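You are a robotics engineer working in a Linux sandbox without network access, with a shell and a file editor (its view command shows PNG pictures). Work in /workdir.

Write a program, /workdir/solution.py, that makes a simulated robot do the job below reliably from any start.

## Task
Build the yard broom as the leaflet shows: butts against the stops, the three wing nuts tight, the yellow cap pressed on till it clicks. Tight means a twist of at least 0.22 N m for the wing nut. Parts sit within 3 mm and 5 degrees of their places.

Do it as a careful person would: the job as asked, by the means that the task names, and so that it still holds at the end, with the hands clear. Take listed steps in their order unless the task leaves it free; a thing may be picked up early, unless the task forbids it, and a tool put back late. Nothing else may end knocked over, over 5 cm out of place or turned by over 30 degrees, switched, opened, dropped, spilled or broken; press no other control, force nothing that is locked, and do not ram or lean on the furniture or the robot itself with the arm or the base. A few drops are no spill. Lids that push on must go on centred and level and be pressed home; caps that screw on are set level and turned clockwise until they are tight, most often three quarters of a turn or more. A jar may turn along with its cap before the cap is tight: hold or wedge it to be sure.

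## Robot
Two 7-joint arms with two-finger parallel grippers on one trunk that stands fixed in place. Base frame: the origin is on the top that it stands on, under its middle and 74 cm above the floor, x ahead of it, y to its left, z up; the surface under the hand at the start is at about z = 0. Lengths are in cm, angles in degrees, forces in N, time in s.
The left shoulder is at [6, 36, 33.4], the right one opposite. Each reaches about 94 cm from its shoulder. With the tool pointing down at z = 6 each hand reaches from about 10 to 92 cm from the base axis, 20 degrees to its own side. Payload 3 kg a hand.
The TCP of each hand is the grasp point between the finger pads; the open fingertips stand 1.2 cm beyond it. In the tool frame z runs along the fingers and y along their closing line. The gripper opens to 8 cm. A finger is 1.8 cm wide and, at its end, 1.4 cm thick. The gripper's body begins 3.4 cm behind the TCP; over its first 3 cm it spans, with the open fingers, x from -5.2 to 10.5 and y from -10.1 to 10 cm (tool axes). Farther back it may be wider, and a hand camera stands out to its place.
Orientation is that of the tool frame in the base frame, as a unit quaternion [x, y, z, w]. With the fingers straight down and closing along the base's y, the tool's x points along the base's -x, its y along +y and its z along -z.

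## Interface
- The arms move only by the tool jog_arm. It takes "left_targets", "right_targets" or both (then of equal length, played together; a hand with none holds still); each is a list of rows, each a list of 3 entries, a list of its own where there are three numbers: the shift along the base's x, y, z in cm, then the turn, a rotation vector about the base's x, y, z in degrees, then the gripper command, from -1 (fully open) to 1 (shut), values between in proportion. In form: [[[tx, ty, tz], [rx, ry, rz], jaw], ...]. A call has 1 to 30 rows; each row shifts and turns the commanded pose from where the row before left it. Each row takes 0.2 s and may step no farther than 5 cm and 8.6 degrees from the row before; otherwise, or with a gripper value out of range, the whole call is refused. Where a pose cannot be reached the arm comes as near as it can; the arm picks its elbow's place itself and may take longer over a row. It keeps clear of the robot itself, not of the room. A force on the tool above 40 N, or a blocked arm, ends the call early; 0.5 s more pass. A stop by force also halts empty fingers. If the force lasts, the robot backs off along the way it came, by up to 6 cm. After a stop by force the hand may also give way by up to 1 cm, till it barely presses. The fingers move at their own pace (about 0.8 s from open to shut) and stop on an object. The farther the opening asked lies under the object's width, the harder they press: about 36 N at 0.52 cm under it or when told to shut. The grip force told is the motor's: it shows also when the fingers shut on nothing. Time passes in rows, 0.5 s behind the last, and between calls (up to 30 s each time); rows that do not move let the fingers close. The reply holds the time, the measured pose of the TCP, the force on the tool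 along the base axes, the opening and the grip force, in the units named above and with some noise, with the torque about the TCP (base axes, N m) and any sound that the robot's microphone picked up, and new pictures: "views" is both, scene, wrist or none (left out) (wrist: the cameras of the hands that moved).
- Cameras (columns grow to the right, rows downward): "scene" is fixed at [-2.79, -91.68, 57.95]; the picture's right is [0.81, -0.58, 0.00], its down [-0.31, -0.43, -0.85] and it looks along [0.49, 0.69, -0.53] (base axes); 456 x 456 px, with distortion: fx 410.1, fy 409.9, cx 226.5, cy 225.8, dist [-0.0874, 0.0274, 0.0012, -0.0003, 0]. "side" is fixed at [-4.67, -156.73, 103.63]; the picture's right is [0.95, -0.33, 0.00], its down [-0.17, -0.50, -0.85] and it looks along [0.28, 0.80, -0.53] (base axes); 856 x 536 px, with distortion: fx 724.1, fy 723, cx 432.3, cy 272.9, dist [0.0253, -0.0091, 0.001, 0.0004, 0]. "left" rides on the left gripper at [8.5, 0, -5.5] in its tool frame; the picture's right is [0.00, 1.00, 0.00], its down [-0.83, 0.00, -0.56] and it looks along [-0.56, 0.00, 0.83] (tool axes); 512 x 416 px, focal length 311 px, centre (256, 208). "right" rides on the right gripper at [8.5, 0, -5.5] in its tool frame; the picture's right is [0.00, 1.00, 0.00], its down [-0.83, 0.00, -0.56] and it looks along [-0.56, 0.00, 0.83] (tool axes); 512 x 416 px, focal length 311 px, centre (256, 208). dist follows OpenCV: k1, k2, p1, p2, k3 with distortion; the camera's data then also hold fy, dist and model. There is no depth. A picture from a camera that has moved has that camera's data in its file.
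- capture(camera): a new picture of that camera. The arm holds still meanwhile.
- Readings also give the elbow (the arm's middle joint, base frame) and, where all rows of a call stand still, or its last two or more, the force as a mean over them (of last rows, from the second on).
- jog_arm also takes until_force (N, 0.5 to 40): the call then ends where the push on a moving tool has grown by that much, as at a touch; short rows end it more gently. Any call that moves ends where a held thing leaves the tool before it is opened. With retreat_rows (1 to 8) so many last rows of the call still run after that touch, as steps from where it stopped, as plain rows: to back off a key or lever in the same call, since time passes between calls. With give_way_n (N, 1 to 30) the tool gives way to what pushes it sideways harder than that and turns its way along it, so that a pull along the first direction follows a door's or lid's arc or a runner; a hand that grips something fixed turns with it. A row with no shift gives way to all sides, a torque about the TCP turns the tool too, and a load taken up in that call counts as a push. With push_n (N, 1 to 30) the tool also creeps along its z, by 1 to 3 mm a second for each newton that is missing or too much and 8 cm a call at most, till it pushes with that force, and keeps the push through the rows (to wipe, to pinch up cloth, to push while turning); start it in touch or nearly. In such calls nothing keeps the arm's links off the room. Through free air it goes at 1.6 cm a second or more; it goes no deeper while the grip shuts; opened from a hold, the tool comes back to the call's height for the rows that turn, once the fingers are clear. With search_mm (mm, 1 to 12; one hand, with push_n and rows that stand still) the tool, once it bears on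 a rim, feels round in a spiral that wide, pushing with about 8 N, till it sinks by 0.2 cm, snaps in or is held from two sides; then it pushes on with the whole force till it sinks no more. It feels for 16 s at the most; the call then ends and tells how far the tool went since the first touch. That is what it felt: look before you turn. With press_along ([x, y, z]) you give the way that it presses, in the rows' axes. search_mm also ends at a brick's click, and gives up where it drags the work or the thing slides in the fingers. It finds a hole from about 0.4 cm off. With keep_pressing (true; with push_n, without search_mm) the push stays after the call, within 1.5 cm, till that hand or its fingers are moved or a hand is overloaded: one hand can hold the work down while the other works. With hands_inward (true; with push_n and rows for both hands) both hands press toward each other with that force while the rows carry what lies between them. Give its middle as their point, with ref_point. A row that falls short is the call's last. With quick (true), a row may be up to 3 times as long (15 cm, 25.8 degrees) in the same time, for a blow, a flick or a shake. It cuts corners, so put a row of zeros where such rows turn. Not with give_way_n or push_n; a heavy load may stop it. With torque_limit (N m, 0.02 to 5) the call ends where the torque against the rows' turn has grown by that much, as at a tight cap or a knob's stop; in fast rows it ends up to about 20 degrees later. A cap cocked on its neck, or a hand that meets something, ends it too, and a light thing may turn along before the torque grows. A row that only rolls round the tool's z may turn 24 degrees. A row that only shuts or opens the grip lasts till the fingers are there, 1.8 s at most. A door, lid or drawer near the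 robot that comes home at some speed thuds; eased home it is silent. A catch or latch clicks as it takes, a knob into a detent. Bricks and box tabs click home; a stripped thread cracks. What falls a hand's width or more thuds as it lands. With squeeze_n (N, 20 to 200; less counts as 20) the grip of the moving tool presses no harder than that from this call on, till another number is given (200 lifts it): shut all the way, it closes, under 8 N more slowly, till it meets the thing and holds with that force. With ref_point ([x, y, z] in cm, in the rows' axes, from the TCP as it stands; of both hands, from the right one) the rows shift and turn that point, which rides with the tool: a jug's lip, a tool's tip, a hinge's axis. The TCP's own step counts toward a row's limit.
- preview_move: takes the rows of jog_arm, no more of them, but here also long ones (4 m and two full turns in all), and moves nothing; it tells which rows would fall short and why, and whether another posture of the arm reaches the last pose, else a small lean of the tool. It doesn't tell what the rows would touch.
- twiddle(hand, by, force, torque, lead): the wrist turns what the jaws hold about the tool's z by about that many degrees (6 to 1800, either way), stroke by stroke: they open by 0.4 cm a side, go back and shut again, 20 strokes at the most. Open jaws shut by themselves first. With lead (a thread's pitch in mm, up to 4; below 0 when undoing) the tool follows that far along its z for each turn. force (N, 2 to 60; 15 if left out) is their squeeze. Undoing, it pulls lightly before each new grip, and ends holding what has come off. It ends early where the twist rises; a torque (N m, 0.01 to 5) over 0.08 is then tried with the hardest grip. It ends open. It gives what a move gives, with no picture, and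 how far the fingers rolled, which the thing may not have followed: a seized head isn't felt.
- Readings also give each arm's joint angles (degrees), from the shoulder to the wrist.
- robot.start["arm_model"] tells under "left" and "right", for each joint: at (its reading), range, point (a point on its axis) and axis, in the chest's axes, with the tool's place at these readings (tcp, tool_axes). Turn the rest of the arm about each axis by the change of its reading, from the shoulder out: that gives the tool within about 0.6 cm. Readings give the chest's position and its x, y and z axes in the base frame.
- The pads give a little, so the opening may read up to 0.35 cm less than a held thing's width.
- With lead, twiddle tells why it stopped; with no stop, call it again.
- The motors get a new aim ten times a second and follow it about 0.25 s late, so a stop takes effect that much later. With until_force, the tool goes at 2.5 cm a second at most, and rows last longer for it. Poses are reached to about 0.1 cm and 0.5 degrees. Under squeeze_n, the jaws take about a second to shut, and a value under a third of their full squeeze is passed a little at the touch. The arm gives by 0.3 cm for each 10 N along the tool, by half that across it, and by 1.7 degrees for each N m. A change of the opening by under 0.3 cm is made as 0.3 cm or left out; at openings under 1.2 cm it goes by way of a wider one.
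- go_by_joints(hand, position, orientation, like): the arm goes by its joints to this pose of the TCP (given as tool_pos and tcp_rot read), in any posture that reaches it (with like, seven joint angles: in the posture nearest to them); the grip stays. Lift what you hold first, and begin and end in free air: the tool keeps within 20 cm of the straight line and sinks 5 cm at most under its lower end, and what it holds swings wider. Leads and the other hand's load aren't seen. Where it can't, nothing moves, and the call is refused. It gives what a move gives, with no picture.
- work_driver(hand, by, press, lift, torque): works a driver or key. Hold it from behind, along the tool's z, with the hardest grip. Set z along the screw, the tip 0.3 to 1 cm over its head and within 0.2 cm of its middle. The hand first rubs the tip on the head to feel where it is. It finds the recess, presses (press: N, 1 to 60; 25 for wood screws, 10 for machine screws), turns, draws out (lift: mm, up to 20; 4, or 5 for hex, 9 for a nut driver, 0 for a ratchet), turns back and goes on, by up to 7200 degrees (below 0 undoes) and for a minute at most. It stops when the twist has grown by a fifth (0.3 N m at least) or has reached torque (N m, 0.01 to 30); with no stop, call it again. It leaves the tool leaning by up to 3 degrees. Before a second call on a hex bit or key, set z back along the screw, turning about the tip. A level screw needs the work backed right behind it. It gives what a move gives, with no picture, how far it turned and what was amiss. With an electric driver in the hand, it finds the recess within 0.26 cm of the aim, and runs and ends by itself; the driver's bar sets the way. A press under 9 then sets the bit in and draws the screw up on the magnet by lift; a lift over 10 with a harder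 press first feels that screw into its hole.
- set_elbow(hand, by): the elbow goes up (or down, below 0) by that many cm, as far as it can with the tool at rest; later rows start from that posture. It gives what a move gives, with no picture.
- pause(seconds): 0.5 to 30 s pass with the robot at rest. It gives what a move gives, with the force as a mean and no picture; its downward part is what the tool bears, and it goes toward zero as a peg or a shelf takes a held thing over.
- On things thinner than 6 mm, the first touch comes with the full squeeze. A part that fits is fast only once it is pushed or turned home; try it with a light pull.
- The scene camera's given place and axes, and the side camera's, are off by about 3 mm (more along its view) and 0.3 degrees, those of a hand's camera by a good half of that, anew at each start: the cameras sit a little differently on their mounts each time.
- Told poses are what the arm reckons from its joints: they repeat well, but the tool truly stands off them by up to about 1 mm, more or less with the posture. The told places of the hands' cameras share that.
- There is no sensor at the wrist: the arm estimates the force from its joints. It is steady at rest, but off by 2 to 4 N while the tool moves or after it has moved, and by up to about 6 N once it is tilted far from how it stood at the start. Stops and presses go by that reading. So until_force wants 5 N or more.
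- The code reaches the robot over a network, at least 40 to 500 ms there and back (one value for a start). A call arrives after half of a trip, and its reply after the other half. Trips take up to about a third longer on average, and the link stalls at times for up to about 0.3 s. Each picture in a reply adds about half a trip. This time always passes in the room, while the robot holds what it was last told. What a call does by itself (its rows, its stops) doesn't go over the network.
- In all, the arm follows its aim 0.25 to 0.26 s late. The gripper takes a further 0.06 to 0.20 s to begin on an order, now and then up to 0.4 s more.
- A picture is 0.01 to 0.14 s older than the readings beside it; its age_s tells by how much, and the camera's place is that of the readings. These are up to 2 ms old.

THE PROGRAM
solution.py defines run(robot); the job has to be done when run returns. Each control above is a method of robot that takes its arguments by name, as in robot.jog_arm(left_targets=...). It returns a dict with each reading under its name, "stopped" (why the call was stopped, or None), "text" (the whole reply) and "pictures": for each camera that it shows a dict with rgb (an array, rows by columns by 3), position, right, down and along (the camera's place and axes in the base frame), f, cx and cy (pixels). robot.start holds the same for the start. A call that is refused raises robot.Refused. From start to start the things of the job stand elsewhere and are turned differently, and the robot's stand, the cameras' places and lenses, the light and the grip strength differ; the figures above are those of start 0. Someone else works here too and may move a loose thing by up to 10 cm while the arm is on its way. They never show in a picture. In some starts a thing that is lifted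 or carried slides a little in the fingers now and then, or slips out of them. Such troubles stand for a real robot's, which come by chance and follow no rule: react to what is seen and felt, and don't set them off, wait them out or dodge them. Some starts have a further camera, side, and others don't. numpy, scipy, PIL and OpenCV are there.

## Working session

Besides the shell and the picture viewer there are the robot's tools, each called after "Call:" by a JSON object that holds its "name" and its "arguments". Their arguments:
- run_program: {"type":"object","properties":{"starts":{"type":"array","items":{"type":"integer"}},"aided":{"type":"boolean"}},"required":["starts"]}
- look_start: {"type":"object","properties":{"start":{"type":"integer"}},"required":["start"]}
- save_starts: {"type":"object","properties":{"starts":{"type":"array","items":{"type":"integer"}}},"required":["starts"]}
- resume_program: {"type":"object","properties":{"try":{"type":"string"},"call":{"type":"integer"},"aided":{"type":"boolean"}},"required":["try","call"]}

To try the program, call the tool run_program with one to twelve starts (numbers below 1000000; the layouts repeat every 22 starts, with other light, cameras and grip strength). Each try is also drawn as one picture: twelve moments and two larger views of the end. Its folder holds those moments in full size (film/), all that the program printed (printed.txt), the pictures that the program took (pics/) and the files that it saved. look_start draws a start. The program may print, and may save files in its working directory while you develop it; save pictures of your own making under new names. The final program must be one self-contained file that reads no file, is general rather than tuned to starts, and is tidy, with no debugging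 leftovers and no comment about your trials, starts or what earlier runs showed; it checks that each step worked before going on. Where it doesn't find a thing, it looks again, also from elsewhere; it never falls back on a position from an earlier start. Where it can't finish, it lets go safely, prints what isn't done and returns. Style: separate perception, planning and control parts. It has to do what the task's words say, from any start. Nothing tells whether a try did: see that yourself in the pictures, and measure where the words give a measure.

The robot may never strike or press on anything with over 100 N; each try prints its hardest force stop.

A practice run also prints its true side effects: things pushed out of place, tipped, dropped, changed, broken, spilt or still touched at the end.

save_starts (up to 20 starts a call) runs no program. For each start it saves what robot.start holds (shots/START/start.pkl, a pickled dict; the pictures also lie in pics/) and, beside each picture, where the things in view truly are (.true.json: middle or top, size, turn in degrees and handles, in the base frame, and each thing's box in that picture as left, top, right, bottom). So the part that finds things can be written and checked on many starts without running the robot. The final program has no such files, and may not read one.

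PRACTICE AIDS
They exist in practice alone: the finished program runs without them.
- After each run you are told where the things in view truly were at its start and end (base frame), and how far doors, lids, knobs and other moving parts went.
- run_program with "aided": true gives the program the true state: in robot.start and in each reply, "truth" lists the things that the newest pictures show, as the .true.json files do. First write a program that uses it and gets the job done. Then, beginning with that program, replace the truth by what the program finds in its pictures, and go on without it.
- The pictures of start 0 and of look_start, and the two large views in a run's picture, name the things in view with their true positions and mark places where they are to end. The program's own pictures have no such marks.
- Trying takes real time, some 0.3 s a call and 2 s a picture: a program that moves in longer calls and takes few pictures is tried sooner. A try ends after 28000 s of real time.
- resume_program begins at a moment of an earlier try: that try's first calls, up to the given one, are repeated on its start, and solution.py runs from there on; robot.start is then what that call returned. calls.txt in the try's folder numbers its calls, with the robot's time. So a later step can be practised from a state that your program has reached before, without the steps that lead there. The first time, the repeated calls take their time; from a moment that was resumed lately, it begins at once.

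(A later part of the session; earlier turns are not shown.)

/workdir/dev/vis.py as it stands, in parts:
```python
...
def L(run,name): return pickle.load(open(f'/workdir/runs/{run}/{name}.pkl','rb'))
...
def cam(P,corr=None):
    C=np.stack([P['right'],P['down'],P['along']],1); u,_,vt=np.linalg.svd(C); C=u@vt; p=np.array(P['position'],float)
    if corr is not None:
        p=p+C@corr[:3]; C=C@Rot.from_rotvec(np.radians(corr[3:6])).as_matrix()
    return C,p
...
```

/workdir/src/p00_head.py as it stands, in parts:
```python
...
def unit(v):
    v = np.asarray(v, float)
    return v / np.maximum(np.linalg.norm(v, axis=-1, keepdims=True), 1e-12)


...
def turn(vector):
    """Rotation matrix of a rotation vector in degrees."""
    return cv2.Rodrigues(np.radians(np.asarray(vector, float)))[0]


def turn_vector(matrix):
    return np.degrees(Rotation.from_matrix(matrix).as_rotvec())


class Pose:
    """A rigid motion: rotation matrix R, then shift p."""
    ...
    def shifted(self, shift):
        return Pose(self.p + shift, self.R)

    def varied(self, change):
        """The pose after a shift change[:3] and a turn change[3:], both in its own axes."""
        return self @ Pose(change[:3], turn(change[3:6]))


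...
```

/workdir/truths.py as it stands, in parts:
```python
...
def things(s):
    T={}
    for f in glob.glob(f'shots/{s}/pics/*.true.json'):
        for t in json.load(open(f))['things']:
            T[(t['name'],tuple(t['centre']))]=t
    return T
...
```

View /workdir/tmp/m.png

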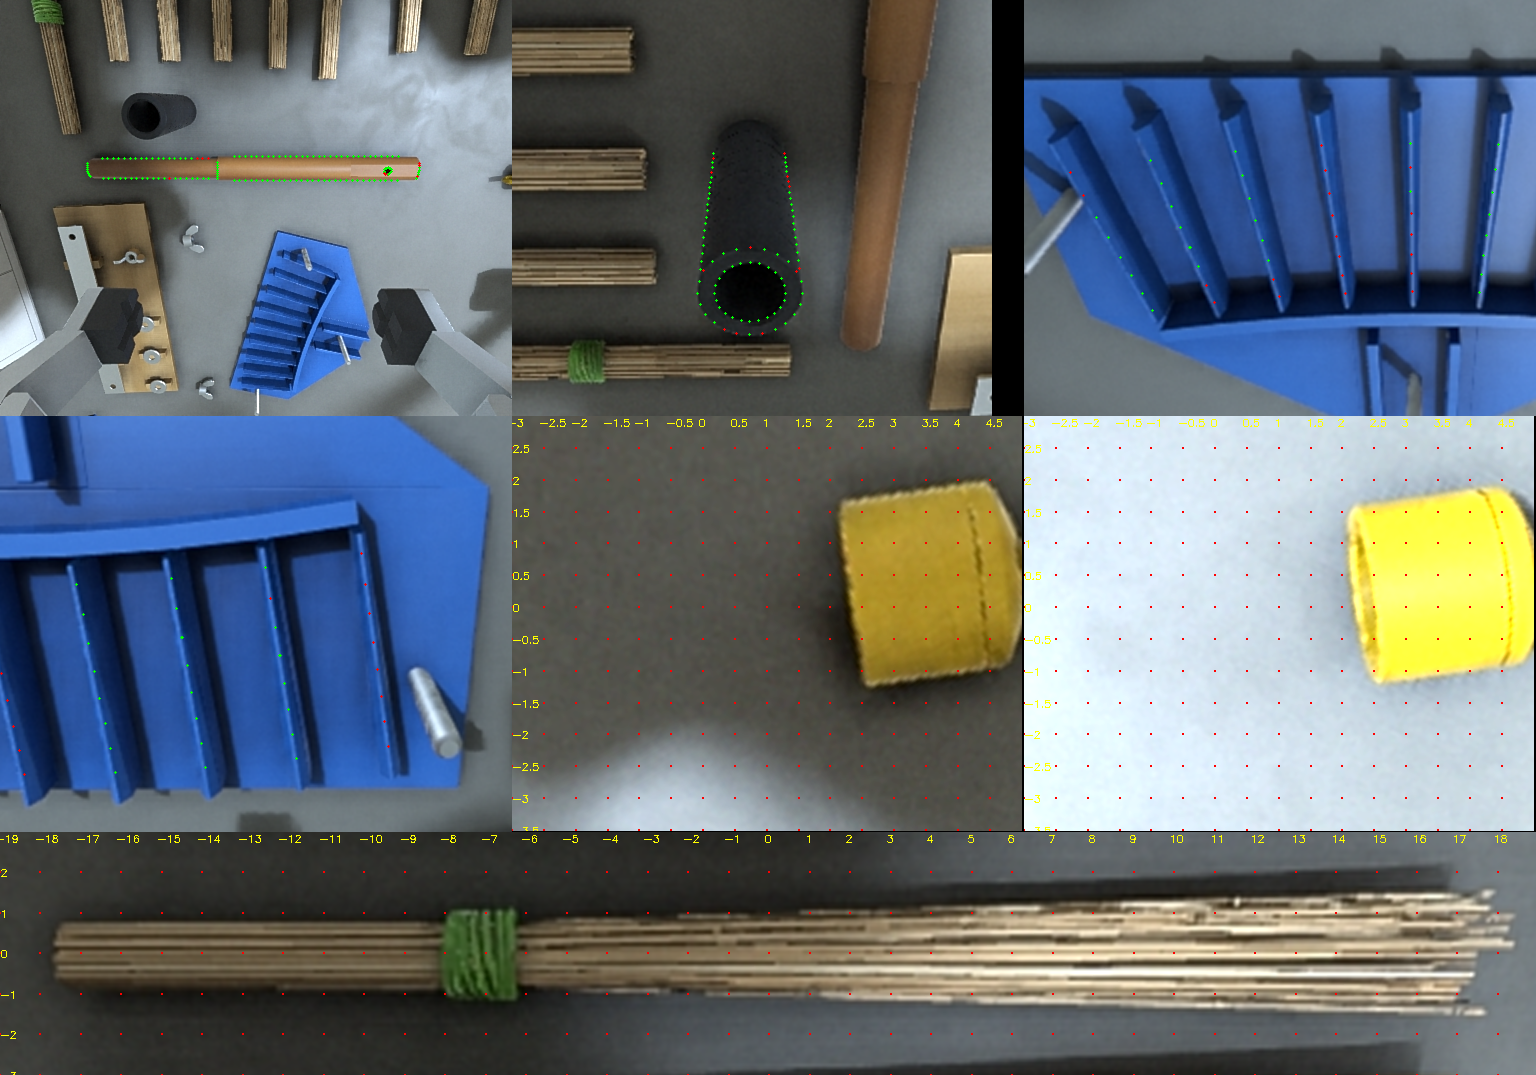

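```bash
cd /workdir
cat > src/p10_shapes.py <<'E'


# ======================================================================================
# Shapes of the things. Each is a function of the eye's place, in the thing's own axes,
# and lists the edges that show from there. The named cue is stronger on an edge's left.
# ======================================================================================

Edge = namedtuple("Edge", "points tangents cue")

# Shell and cover: origin on the underside, x toward the handle.
OUTLINE = np.array([(-7.4, -12), (0.95, -12), (7.4, -2.33), (7.4, 2.33), (0.95, 12), (-7.4, 12)])
STUDS = np.array([(-3.915, 10.61, 0), (-3.915, -10.61, 0), (4.195, 0, 0)])
SHELL_FLOOR, STUD_TOP, STUD_RADIUS, HOLE_RADIUS = 0.56, 4.8, 0.3, 0.35
FAN_CENTRE, FAN_STEP, STOP_RADIUS, STOP_THICK, STOP_TOP = 52.9, 2.37, 53.28, 0.53, 2.19
COVER_THICK, KNOB_X, KNOB_WIDTH, KNOB_TOP = 0.5, -3.75, 1.6, 2.2
# Clamp bar: origin on its top face, y along it. The tray's origin is its middle, x toward the bar.
BAR_HALF, BAR_THICK, BAR_ON_TRAY = (1.3, 11.8), 0.3, (2.94, 0.0, 2.3)
TRAY_HALF, TRAY_TOP = (4.8, 13.5), 0.8
WASHERS_ON_TRAY = [(-2.7, y, 1.9) for y in (1.5, 6.5, 11.5)]
WASHER_RADIUS, WASHER_THICK = 1.0, 0.2
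# Bundle, handle, grip and cap: x along the axis, from the butt, the thick end or the mouth.
BUNDLE_LENGTH, BUTT_RADIUS, TIP_RADIUS, TIE, TIE_RADIUS = 35.0, 0.9, 1.5, (9.5, 11.3), 1.1
HANDLE_LENGTH, HANDLE_STEP, HANDLE_RADIUS, SPIGOT_RADIUS, HANDLE_HOLE = 33.0, 20.0, 1.2, 1.0, 3.1
GRIP_LENGTH, GRIP_RADIUS = 11.0, 1.47
CAP_BODY, CAP_LENGTH, CAP_RADIUS, CAP_DEPTH = 2.3, 4.3, 1.4, 2.0
# Wing nut: origin on its underside, z along the thread, the wings along x.
BOSS_RADIUS, BOSS_HEIGHT, WING_HALF = 0.7, 0.9, 0.13
WING = np.array([(0.7, 0.25), (1.0, 0.42), (1.7, 1.25), (1.73, 1.65), (1.5, 1.9), (1.25, 1.9),
                 (0.93, 1.72), (0.62, 0.9)])
# The leaflet's board: origin at the middle of its foot, x away from the reader.
LEAFLET_HALF, LEAFLET_LEAN = 21.0, 58.0


def line(a, b, count, cue, margin=0.07):
    a, b = np.array(a, float), np.array(b, float)
    share = np.linspace(margin, 1 - margin, count)[:, None]
    return Edge(a + share * (b - a), np.tile(unit(b - a), (count, 1)), cue)


def arc(centre, radius, count, cue, start=0.0, end=360.0, e1=EX, e2=EY):
    angle = np.radians(start + (np.arange(count) + 0.5) / count * (end - start))[:, None]
    spoke = np.cos(angle) * e1 + np.sin(angle) * e2
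    tangent = np.sign(end - start) * (np.cos(angle) * e2 - np.sin(angle) * e1)
    return Edge(np.asarray(centre) + radius * spoke, tangent, cue)


def polygon(corners, z, spacing, cue):
    """The sides of a level polygon whose corners run anticlockwise."""
    return [line((*a, z), (*b, z), max(3, int(np.linalg.norm(b - a) / spacing)), cue)
            for a, b in zip(corners, np.roll(corners, -1, axis=0))]


def rectangle(half_x, half_y, centre=(0, 0)):
    return np.array([(-1, -1), (1, -1), (1, 1), (-1, 1)]) * (half_x, half_y) + centre


def eye_axes(a, axis, eye):
    """Across the axis: the direction to the eye, the one at right angles, and the distance."""
    toward = eye - a - axis * ((eye - a) @ axis)
    return unit(toward), np.cross(axis, unit(toward)), np.linalg.norm(toward)


def flanks(a, b, radius_a, radius_b, eye, count, cue):
    """The two outlines of a round rod from a to b."""
    a, b = np.array(a, float), np.array(b, float)
    near, side, distance = eye_axes(a, unit(b - a), eye)
    lean = min(radius_a / max(distance, 1e-6), 0.95)
    right, left = (lean * near + sign * np.sqrt(1 - lean ** 2) * side for sign in (1, -1))
    return [line(a + radius_a * right, b + radius_b * right, count, cue),
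            line(b + radius_b * left, a + radius_a * left, count, cue)]


def rod_end(centre, outward, radius, eye, count, cue, spread=60.0):
    """The part of a rod's end that stands against the background."""
    centre = np.array(centre, float)
    near, side, _ = eye_axes(centre, outward, eye)
    if (eye - centre) @ outward > 0:
        return arc(centre, radius, count, cue, -spread, spread, -near, -side)
    return arc(centre, radius, count, cue, spread, -spread, near, side)


def stud_edges(eye, foot):
    edges = []
    for stud in STUDS:
        edges += flanks(stud + foot * EZ, stud + (STUD_TOP - 0.1) * EZ, STUD_RADIUS, STUD_RADIUS,
                        eye, 5, "any")
        edges.append(arc(stud + STUD_TOP * EZ, 0.2, 8, "any"))
    return edges


def shell_shape(eye):
    edges = polygon(OUTLINE, SHELL_FLOOR, 0.6, "blue")
    for radius in (STOP_RADIUS, STOP_RADIUS - STOP_THICK):
        edges.append(arc((FAN_CENTRE, 0, STOP_TOP), radius, 24, "any", 171, 189))
    for y in (-1.67, -1.29, 1.29, 1.67):
        edges.append(line((1.25, y, 1.88), (7.17, y, 1.88), 8, "any"))
    return edges + stud_edges(eye, 3.0)


def cover_shape(eye):
    holes = [arc(stud + COVER_THICK * EZ, HOLE_RADIUS, 12, "dark") for stud in STUDS]
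    return polygon(OUTLINE, COVER_THICK, 0.6, "blue") + holes


def bar_shape(eye):
    holes = [arc((0, stud[1], 0), HOLE_RADIUS, 16, "any") for stud in STUDS[:2]]
    return polygon(rectangle(*BAR_HALF), 0.0, 0.35, "any") + holes


def tray_shape(eye):
    return polygon(rectangle(*TRAY_HALF), TRAY_TOP, 0.6, "warm")


def washer_shape(eye):
    return [arc((0, 0, 0), WASHER_RADIUS, 36, "any"), arc((0, 0, 0), 0.33, 16, "any")]


def bundle_shape(eye):
    start, end = TIE[0] * EX, TIE[1] * EX
    return (flanks((0, 0, 0), start, BUTT_RADIUS, BUTT_RADIUS, eye, 16, "warm")
            + flanks(end, BUNDLE_LENGTH * EX, BUTT_RADIUS, TIP_RADIUS - 0.05, eye, 30, "warm")
            + flanks(start, end, TIE_RADIUS, TIE_RADIUS, eye, 4, "green")
            + [rod_end((0, 0, 0), -EX, BUTT_RADIUS, eye, 10, "warm"),
               rod_end(start, -EX, 1.0, eye, 6, "green", 45), rod_end(end, EX, 1.0, eye, 6, "green", 45)])


def handle_shape(eye):
    step, end = HANDLE_STEP * EX, HANDLE_LENGTH * EX
    return (flanks((0, 0, 0), step, HANDLE_RADIUS, HANDLE_RADIUS, eye, 36, "warm")
            + flanks(step, end, SPIGOT_RADIUS, SPIGOT_RADIUS, eye, 24, "warm")
            + [rod_end((0, 0, 0), -EX, HANDLE_RADIUS, eye, 8, "warm"),
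               rod_end(end, EX, SPIGOT_RADIUS, eye, 8, "warm"),
               arc((HANDLE_HOLE, 0, HANDLE_RADIUS - 0.02), HOLE_RADIUS, 20, "dark")])


def grip_shape(eye):
    end = GRIP_LENGTH * EX
    return (flanks((0, 0, 0), end, GRIP_RADIUS, GRIP_RADIUS, eye, 24, "dark")
            + [rod_end((0, 0, 0), -EX, GRIP_RADIUS, eye, 12, "dark", 70),
               rod_end(end, EX, GRIP_RADIUS, eye, 12, "dark", 70)])


def cap_shape(eye):
    end = CAP_BODY * EX
    shoulder = rod_end(end, EX, CAP_RADIUS, eye, 12, "yellow", 85)
    beside_loop = np.r_[0:4, 8:12]
    return (flanks((0, 0, 0), end, CAP_RADIUS, CAP_RADIUS, eye, 10, "yellow")
            + [rod_end((0, 0, 0), -EX, CAP_RADIUS, eye, 16, "yellow", 75),
               Edge(shoulder.points[beside_loop], shoulder.tangents[beside_loop], "yellow")])


def nut_shape(eye):
    top = BOSS_HEIGHT * EZ
    edges = flanks((0, 0, 0), top, BOSS_RADIUS, BOSS_RADIUS, eye, 4, "any")
    edges.append(rod_end((0, 0, 0), -EZ, BOSS_RADIUS, eye, 8, "any"))
    if unit(eye)[2] > 0.4:
        edges += [arc(top, BOSS_RADIUS, 20, "any"), arc(top, 0.36, 12, "any")]
    else:
        edges.append(rod_end(top, EZ, BOSS_RADIUS, eye, 6, "any", 45))
    for side in (1, -1):
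        for (xa, za), (xb, zb) in zip(WING, WING[1:]):
            count = max(1, int(np.hypot(xb - xa, zb - za) / 0.16))
            rim_shows = unit(eye) @ unit((side * (zb - za), 0, xa - xb)) > 0.45
            for y in (WING_HALF, -WING_HALF) if rim_shows else (np.copysign(WING_HALF, eye[1]),):
                edges.append(line((side * xa, y, za), (side * xb, y, zb), count, "any", 0.5 / count))
    return edges


def leaflet_shape(eye):
    foot, up = LEAFLET_HALF * EY, 12.0 * (turn(-LEAFLET_LEAN * EY) @ EX)
    return [line(foot, -foot, 40, "light"), line(-foot, up - foot, 14, "light"),
            line(up + foot, foot, 14, "light")]


def pads_shape(opening):
    """The black finger pads as the hand's own camera sees them, in the tool's axes."""
    sides = [((0.85, 0.1, 0.942), (0.85, 0.8, 0.942), 8), ((0.896, 0.94, 0.8), (0.896, 0.94, -0.45), 14),
             ((0.55, 0.842, -0.56), (-0.65, 0.842, -0.56), 10),
             ((-0.85, 0.75, -0.592), (-0.85, 0.15, -0.592), 8), ((-0.85, 0.006, -0.5), (-0.85, 0.006, -0.05), 6)]
    out, mirror = opening / 2 * EY, np.array([1, -1, 1])
    return ([line(b + out, a + out, count, "dark") for a, b, count in sides]
            + [line((a + out) * mirror, (b + out) * mirror, count, "dark") for a, b, count in sides])
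E
cat > src/p20_view.py <<'E'


# ======================================================================================
# Perception
# ======================================================================================

CAMERA_MOUNT = Pose((8.5, 0, -5.5), turn(-34.2 * EY) @ turn(90 * EZ))

Fit = namedtuple("Fit", "pose share seen")


class Camera:
    """What is known of one hand camera: how it sits off its told place, and its colour cast."""

    def __init__(self):
        self.offset = Pose()
        self.gains = np.ones(3, np.float32)


class View:
    """One picture of a hand camera, with the poses of the camera and of its tool."""

    def __init__(self, picture, camera, opening):
        u, _, vt = np.linalg.svd(np.column_stack([picture[k] for k in ("right", "down", "along")]))
        told = Pose(picture["position"], u @ vt)
        self.tool = told @ CAMERA_MOUNT.inv()
        self.eye = told @ camera.offset
        self.rgb = np.asarray(picture["rgb"], np.float32) * camera.gains
        self.focal = picture["f"]
        self.centre = np.array([picture["cx"], picture["cy"]]) - 0.5
        self.opening = opening
        self.clear = np.ones(self.rgb.shape[:2], np.uint8)
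        self._cues = {}
        self._hide_fingers()

    def _hide_fingers(self):
        rings = [(1.0, 0.95, -0.06, 1.5), (-0.65, 1.0, -0.06, 1.6), (-0.65, 1.0, 0.7, 1.6), (-4.0, 1.3, 0.2, 3.0)]
        for side in (1, -1):
            for pair in (rings[:2], rings[2:]):
                self.hide(self.tool([(sx * half, side * (self.opening / 2 + y), z)
                                     for z, half, *ys in pair for y in ys for sx in (1, -1)]))

    def hide(self, corners):
        """Leave out of account whatever lies behind the body with these corners."""
        outline = cv2.convexHull(np.clip(self.project(corners), -4000, 4000).astype(np.int32))
        cv2.fillConvexPoly(self.clear, outline, 0)
        cv2.polylines(self.clear, [outline], True, 0, 3)

    def project(self, points):
        local = (np.asarray(points, float) - self.eye.p) @ self.eye.R
        return local[..., :2] / np.maximum(local[..., 2:], 0.05) * self.focal + self.centre

    def on_level(self, pixels, z):
        """Where the rays of these pixels meet the height z."""
        flat = (np.asarray(pixels, float) - self.centre) / self.focal
        rays = np.concatenate([flat, np.ones_like(flat[..., :1])], -1) @ self.eye.R.T
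        return self.eye.p + rays * (z - self.eye.p[2]) / np.minimum(rays[..., 2:], -1e-3)

    def sample(self, image, pixels, mode=cv2.INTER_LINEAR):
        shape = pixels.shape[:-1]
        flat = np.clip(pixels, -1e4, 1e4).astype(np.float32).reshape(-1, 2)
        grid = np.concatenate([flat, np.zeros((-len(flat) % 1024, 2), np.float32)]).reshape(-1, 1024, 2)
        values = cv2.remap(image, grid, None, mode, borderMode=cv2.BORDER_REPLICATE)
        return values.reshape(-1, *image.shape[2:])[:len(flat)].reshape(*shape, *image.shape[2:])

    def shows(self, pixels, border=3):
        far = np.array(self.clear.shape[::-1]) - 1 - border
        inside = np.all((pixels >= border) & (pixels <= far), axis=-1)
        return inside & (self.sample(self.clear, pixels, cv2.INTER_NEAREST) > 0)

    def cue(self, name):
        """The picture as one number a pixel (three for "any") that marks a kind of surface."""
        if name not in self._cues:
            red, green, blue = np.moveaxis(self.rgb, -1, 0)
            self._cues[name] = np.ascontiguousarray({
                "any": lambda: self.rgb * 0.58,
                "light": lambda: self.rgb.mean(-1),
                "dark": lambda: -self.rgb.mean(-1),
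                "blue": lambda: blue - red,
                "warm": lambda: 90 * np.log((red + 20) / (blue + 20)),
                "green": lambda: 1.5 * green - red - 0.5 * blue,
                "yellow": lambda: (red + green) / 2 - blue,
            }[name](), np.float32)
        return self._cues[name]

    def mask(self, colour):
        """The pixels that have the colour of a kind of thing."""
        if "mask " + colour not in self._cues:
            red, green, blue = np.moveaxis(np.log(cv2.GaussianBlur(self.rgb, (0, 0), 0.8) + 6), -1, 0)
            self._cues["mask " + colour] = (self.clear & {
                "blue": lambda: blue - red > 0.5,
                "green": lambda: (green - red > 0.15) & (green - blue > 0.3),
                "yellow": lambda: (green - blue > 0.72) & (red - green < 0.33) & (red - green > -0.1),
                "warm": lambda: (red - blue > 0.26) & (red - green > 0.03),
                "brown": lambda: (red - blue > 0.5) & (red - green > 0.29),
            }[colour]()).astype(np.uint8)
        return self._cues["mask " + colour]


def gather(edges):
    """One array each for the points, the tangents and the cues of a list of edges."""
    return (np.vstack([e.points for e in edges]), np.vstack([e.tangents for e in edges]),
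            np.concatenate([[e.cue] * len(e.points) for e in edges]))


def image_normals(view, points, tangents):
    """The pixels of edge points, and the unit normals there that point to the cue's side."""
    pixels = view.project(points)
    along = unit(view.project(points + 0.01 * tangents) - pixels)
    return pixels, along[..., ::-1] * (1, -1)


def edge_offsets(view, pixels, normals, cue, reach):
    """How far along its normal each point's edge lies in the picture, and how strong it is."""
    steps = np.arange(-reach - 2.0, reach + 2.01, 0.5)
    spots = (pixels[:, None, None] + steps[:, None, None] * normals[:, None, None]
             + np.array([-1.0, 0, 1])[:, None] * (normals[:, ::-1] * (1, -1))[:, None, None])
    profile = view.sample(view.cue(cue), spots, cv2.INTER_CUBIC).mean(2)
    slope = 2 * ndimage.gaussian_filter1d(profile, 1.5, axis=1, order=1)
    if slope.ndim == 3:
        slope = np.linalg.norm(slope, axis=-1)
    before, here, after = slope[:, :-2], slope[:, 1:-1], slope[:, 2:]
    peaks = np.where((here >= before) & (here > after), here, 0) * np.exp(-0.7 * (steps[1:-1] / reach) ** 2)
    row, best = np.arange(len(pixels)), np.argmax(peaks, 1)
    before, here, after = before[row, best], here[row, best], after[row, best]
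    fine = 0.25 * (before - after) / np.minimum(before - 2 * here + after, -1e-6)
    return steps[best + 1] + np.clip(fine, -0.5, 0.5), np.where(peaks[row, best] > 0, here, 0)


def match_edges(shape, pose, view, reach):
    """Per edge point that shows: its offset, its strength, and the offset's gain per change of pose."""
    points, tangents, cues = gather(shape(pose.inv()(view.eye.p)))
    pixels, normals = image_normals(view, pose(points), tangents @ pose.R.T)
    keep = view.shows(pixels)
    points, cues, pixels, normals = points[keep], cues[keep], pixels[keep], normals[keep]
    offsets, strengths = np.zeros((2, len(points)))
    for cue in set(cues):
        mine = cues == cue
        offsets[mine], strengths[mine] = edge_offsets(view, pixels[mine], normals[mine], cue, reach)
    local = (pose(points) - view.eye.p) @ view.eye.R
    slant = -np.sum(normals * local[:, :2], 1) / local[:, 2]
    per_shift = (np.column_stack([normals, slant]) * view.focal / local[:, 2:]) @ view.eye.R.T @ pose.R
    return offsets, strengths, np.hstack([per_shift, np.radians(np.cross(points, per_shift))])


def fit_pose(shape, guess, views, slack, reaches=(8, 5, 3, 2, 1.5), axes=None):
    """Move a shape from a guessed pose till its edges lie on those of the pictures.

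    slack tells how far it may stray along and about the x, y and z of axes (its own, if
    none are given). The fit also tells how many edge points show and what share was met.
    """
    axes = guess if axes is None else axes
    held = axes.inv() @ guess
    lever = np.cross(np.eye(3), held.p).T * np.pi / 180
    basis = np.block([[held.R.T, held.R.T @ lever], [np.zeros((3, 3)), held.R.T]]) * np.asarray(slack, float)
    state, pose = np.zeros(6), guess
    for reach in reaches:
        offsets, strengths, gains = map(np.concatenate, zip(*(match_edges(shape, pose, v, reach) for v in views)))
        if len(offsets) < 8:
            return Fit(pose, 0.0, len(offsets))
        trust, gains, step = np.clip((strengths - 1.5) / 4, 0, 1), gains @ basis, np.zeros(6)
        for scale in reach * np.array([1.0, 0.6, 0.4, 0.3, 0.25, 0.25]):
            weights = trust / (1 + ((offsets - gains @ step) / scale) ** 2) ** 2
            step = np.linalg.solve(gains.T * weights @ gains + np.eye(6), gains.T @ (weights * offsets) - state)
        state += step
        pose = axes.varied(state * slack) @ held
    met = (np.abs(offsets - gains @ step) < 1.0) & (strengths > 2.5)
    return Fit(pose, float(met.mean()), len(offsets))


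def edge_scores(shape, pose, view, shifts, blur):
    """How well a shape's edges are met (0 to 1) for each of many small shifts of one pose."""
    points, tangents, cues = gather(shape(pose.inv()(view.eye.p)))
    pixels, normals = image_normals(view, pose(points), tangents @ pose.R.T)
    pixels = view.project(pose(points) + np.asarray(shifts)[:, None])
    votes = np.zeros(pixels.shape[:2])
    for cue in set(cues):
        mine = cues == cue
        slopes = view.sample(gradient(view, "light" if cue == "any" else cue, blur), pixels[:, mine])
        across = np.sum(slopes * normals[mine], -1) / np.sqrt(np.sum(slopes ** 2, -1) + (5.0 / blur) ** 2)
        votes[:, mine] = 1.5 * across ** 2 - 0.5 if cue == "any" else across * np.abs(across)
    shown = view.shows(pixels)
    return (votes * shown).sum(1) / np.maximum(shown.sum(1), 0.6 * len(points))


def gradient(view, cue, blur):
    key = f"slope {cue} {blur}"
    if key not in view._cues:
        smooth = cv2.GaussianBlur(view.cue(cue), (0, 0), blur)
        view._cues[key] = np.dstack([cv2.Scharr(smooth, -1, 1, 0), cv2.Scharr(smooth, -1, 0, 1)]) / 32
    return view._cues[key]


def level_shifts(span, step):
    ticks = np.arange(-int(span / step), int(span / step) + 1) * step
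    return np.array([(x, y, 0) for x in ticks for y in ticks])


def search_pose(shape, poses, view, shifts, blur=1.5, keep=1):
    """The best few of all these poses under all these shifts, each with its score."""
    found = []
    for pose in poses:
        scores = edge_scores(shape, pose, view, shifts, blur)
        found.append((float(scores.max()), pose.shifted(shifts[np.argmax(scores)])))
    return sorted(found, key=lambda item: -item[0])[:keep]


def calibrate(camera, pictures, opening):
    """Take a camera's colour cast from the grey table, and its place from the finger pads."""
    camera.offset, camera.gains = Pose(), np.ones(3, np.float32)
    views = [View(picture, camera, opening) for picture in pictures]
    pixels = np.vstack([view.rgb[view.clear > 0][::7] for view in views]) + 1
    tint = np.median(pixels / pixels.mean(1, keepdims=True), axis=0)
    camera.gains = (1 / tint).astype(np.float32)
    for view in views:
        view.eye = Pose()
        view.clear[:] = 1
    pads = lambda eye: pads_shape(opening)
    tool = CAMERA_MOUNT.inv()
    shifts = level_shifts(0.6, 0.04)
    scores = sum(edge_scores(pads, tool, view, shifts, 2.5) for view in views)
    tool = tool.shifted(shifts[np.argmax(scores)])
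    fit = fit_pose(pads, tool, views, (0.3, 0.3, 0.3, 0, 0, 0.2), (8, 5, 3, 2, 1.5, 1.5), Pose(tool.p))
    if fit.share > 0.5:
        camera.offset = CAMERA_MOUNT.inv() @ fit.pose.inv()
    return fit.share
E
cat > build.py <<'E'
import glob,sys
parts=sorted(glob.glob('/workdir/src/p*.py'))
code=''.join(open(p).read() for p in parts)
open('/workdir/dev/prog.py','w').write(code)
if len(sys.argv)>1:
    extra='' if sys.argv[1]=='final' else open('/workdir/dev/hooks.py').read()+''.join(open(f'/workdir/dev/{a}').read() for a in sys.argv[1:] if a!='dbg')
    open('/workdir/solution.py','w').write(code+extra)
E
python3 build.py; cat > dev/tl.py <<'E'
import sys; sys.path.insert(0,'/workdir/dev')
from prog import *
import prog, pickle, glob, time
from vis import L, mont
np.set_printoptions(precision=3,suppress=True,linewidth=200)
def draw(view,items,sc=1,box=None,gain=1.0):
    im=np.clip(view.rgb*gain,0,255).astype(np.uint8)
    im[view.clear==0]//=2
    if sc!=1: im=cv2.resize(im,None,fx=sc,fy=sc,interpolation=cv2.INTER_CUBIC)
    for k,(shape,pose) in enumerate(items):
        pts=gather(shape(pose.inv()(view.eye.p)))[0]
        for u,v in view.project(pose(pts)):
            if abs(u)<3000 and abs(v)<3000:
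                if sc>1: cv2.circle(im,(int((u+.5)*sc),int((v+.5)*sc)),1,[(255,0,0),(0,255,0),(255,0,255)][k%3],-1)
                elif 0<=u<511 and 0<=v<415: im[int(v+.5),int(u+.5)]=[(255,0,0),(0,255,0),(255,0,255)][k%3]
    if box is not None:
        b=[max(int(x*sc),0) for x in box]; im=im[b[1]:b[3],b[0]:b[2]]
    return im
def around(view,p,r): 
    u,v=view.project(p); u=np.clip(u,r,512-r); v=np.clip(v,r,416-r); return (u-r,v-r,u+r,v+r)
def survey_views(run):
    Ps=[L(run,f'sv{k}') for k in range(8)]; cams={h:Camera() for h in('left','right')}
    for h in cams: calibrate(cams[h],[P for P in Ps if P['hand']==h],8.0)
    return [View(P,cams[P['hand']],8.0) for P in Ps]
RUNS=[f'005_start{s}' for s in (1,2,3,6,7,10,12,16)]
E
cd dev; cat > t.py <<'E'
from tl import *
for run in RUNS:
    Ps=[L(run,f'sv{k}') for k in range(8)]
    for h in('left','right'):
        out=[]
        for sub in ([P for P in Ps if P['hand']==h],*[[P] for P in Ps if P['hand']==h][:2]):
            c=Camera(); s=calibrate(c,sub,8.0); out.append(f'{s:.2f} {c.offset.p} {turn_vector(c.offset.R)[2]:.2f}')
        print(run[4:],h,*out,c.gains)
for h,n in(('left','fl8'),('right','fr8')):
    c=Camera(); print(calibrate(c,[L('006_start0',n)],8.0),(CAMERA_MOUNT@c.offset).inv().p)
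E
python3 t.py
```

```text
start1 left 0.98 [ 0.118  0.02  -0.162] -0.08 0.95 [ 0.111  0.022 -0.159] -0.11 1.00 [ 0.124  0.025 -0.166] -0.04 [1.063 0.985 0.959]
start1 right 0.79 [ 0.108 -0.224  0.079] 0.12 0.80 [ 0.105 -0.223  0.079] 0.11 0.96 [ 0.087 -0.216  0.066] -0.07 [1.053 0.989 0.964]
start2 left 0.92 [ 0.052 -0.096  0.254] 0.04 0.91 [ 0.041 -0.097  0.25 ] -0.07 0.95 [ 0.05  -0.096  0.263] 0.06 [1.025 0.994 0.981]
start2 right 0.82 [0.146 0.019 0.067] 0.24 0.71 [0.14  0.019 0.068] 0.18 0.74 [0.117 0.03  0.046] -0.03 [1.031 0.993 0.979]
start3 left 0.32 [0. 0. 0.] 0.00 0.93 [-0.268 -0.053 -0.583] 0.02 0.98 [-0.268 -0.049 -0.581] 0.04 [1.006 0.994 1.   ]
start3 right 0.99 [-0.1    0.12  -0.027] -0.09 0.98 [-0.098  0.12  -0.029] -0.06 0.96 [-0.092  0.116 -0.019] -0.03 [0.959 1.002 1.043]
start6 left 0.93 [-0.17  -0.178 -0.06 ] 0.01 0.96 [-0.169 -0.177 -0.06 ] 0.01 0.91 [-0.182 -0.185 -0.048] -0.10 [1.038 0.994 0.972]
start6 right 0.90 [0.03  0.077 0.32 ] 0.14 0.95 [0.018 0.076 0.328] 0.05 0.95 [0.025 0.078 0.322] 0.10 [1.004 0.997 1.   ]
start7 left 0.96 [ 0.012 -0.125 -0.085] 0.14 1.00 [ 0.005 -0.126 -0.086] 0.08 1.00 [ 0.007 -0.13  -0.074] 0.11 [1.074 0.989 0.947]
start7 right 0.98 [-0.045  0.119 -0.259] -0.02 0.99 [-0.043  0.123 -0.259] -0.01 1.00 [-0.039  0.126 -0.259] 0.00 [0.993 1.007 1.   ]
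start10 left 0.79 [-0.062 -0.242  0.244] 0.03 0.78 [-0.059 -0.242  0.241] 0.04 0.80 [-0.081 -0.251  0.259] -0.13 [0.982 1.    1.021]
start10 right 0.98 [ 0.057  0.047 -0.049] -0.07 1.00 [ 0.062  0.052 -0.045] -0.05 0.96 [ 0.067  0.04  -0.046] 0.02 [0.962 0.996 1.047]
start12 left 0.92 [-0.004 -0.126 -0.004] -0.06 0.88 [ 0.003 -0.124 -0.006] 0.00 0.99 [-0.004 -0.128 -0.002] -0.06 [1.032 0.994 0.978]
start12 right 0.99 [ 0.228  0.193 -0.12 ] 0.01 1.00 [ 0.229  0.193 -0.118] 0.02 0.95 [ 0.227  0.193 -0.121] 0.00 [0.979 0.992 1.03 ]
start16 left 0.95 [ 0.044 -0.056 -0.262] 0.16 0.92 [ 0.02  -0.055 -0.262] -0.04 0.97 [ 0.036 -0.05  -0.261] 0.09 [1.034 0.982 0.985]
start16 right 0.89 [ 0.13  -0.191  0.277] -0.07 0.97 [ 0.139 -0.189  0.275] 0.02 0.88 [ 0.131 -0.19   0.269] -0.06 [0.971 1.006 1.025]
0.8695652173913043 [-0.06   3.891  9.52 ]
1.0 [0.066 3.8   9.604]
```

```bash
cd /workdir && ls && wc -l src/* dev/* build.py
```

```text
build.py
dev
montage.py
pics
runs
shots
solution.py
src
start0
t1.py
tmp
truths.py
     82 src/p00_head.py
    182 src/p10_shapes.py
    226 src/p20_view.py
      0 dev/__pycache__
     75 dev/ba.py
     38 dev/ba2.py
     23 dev/ba3.py
     38 dev/ba4.py
     35 dev/ba5.py
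     27 dev/ba_shell.py
      5 dev/corr0.pkl
     42 dev/explib.py
     21 dev/mosaic.py
    490 dev/prog.py
     10 dev/t.py
     25 dev/tl.py
     37 dev/vis.py
      7 build.py
   1363 totalwc: dev/__pycache__: Is a directory
```

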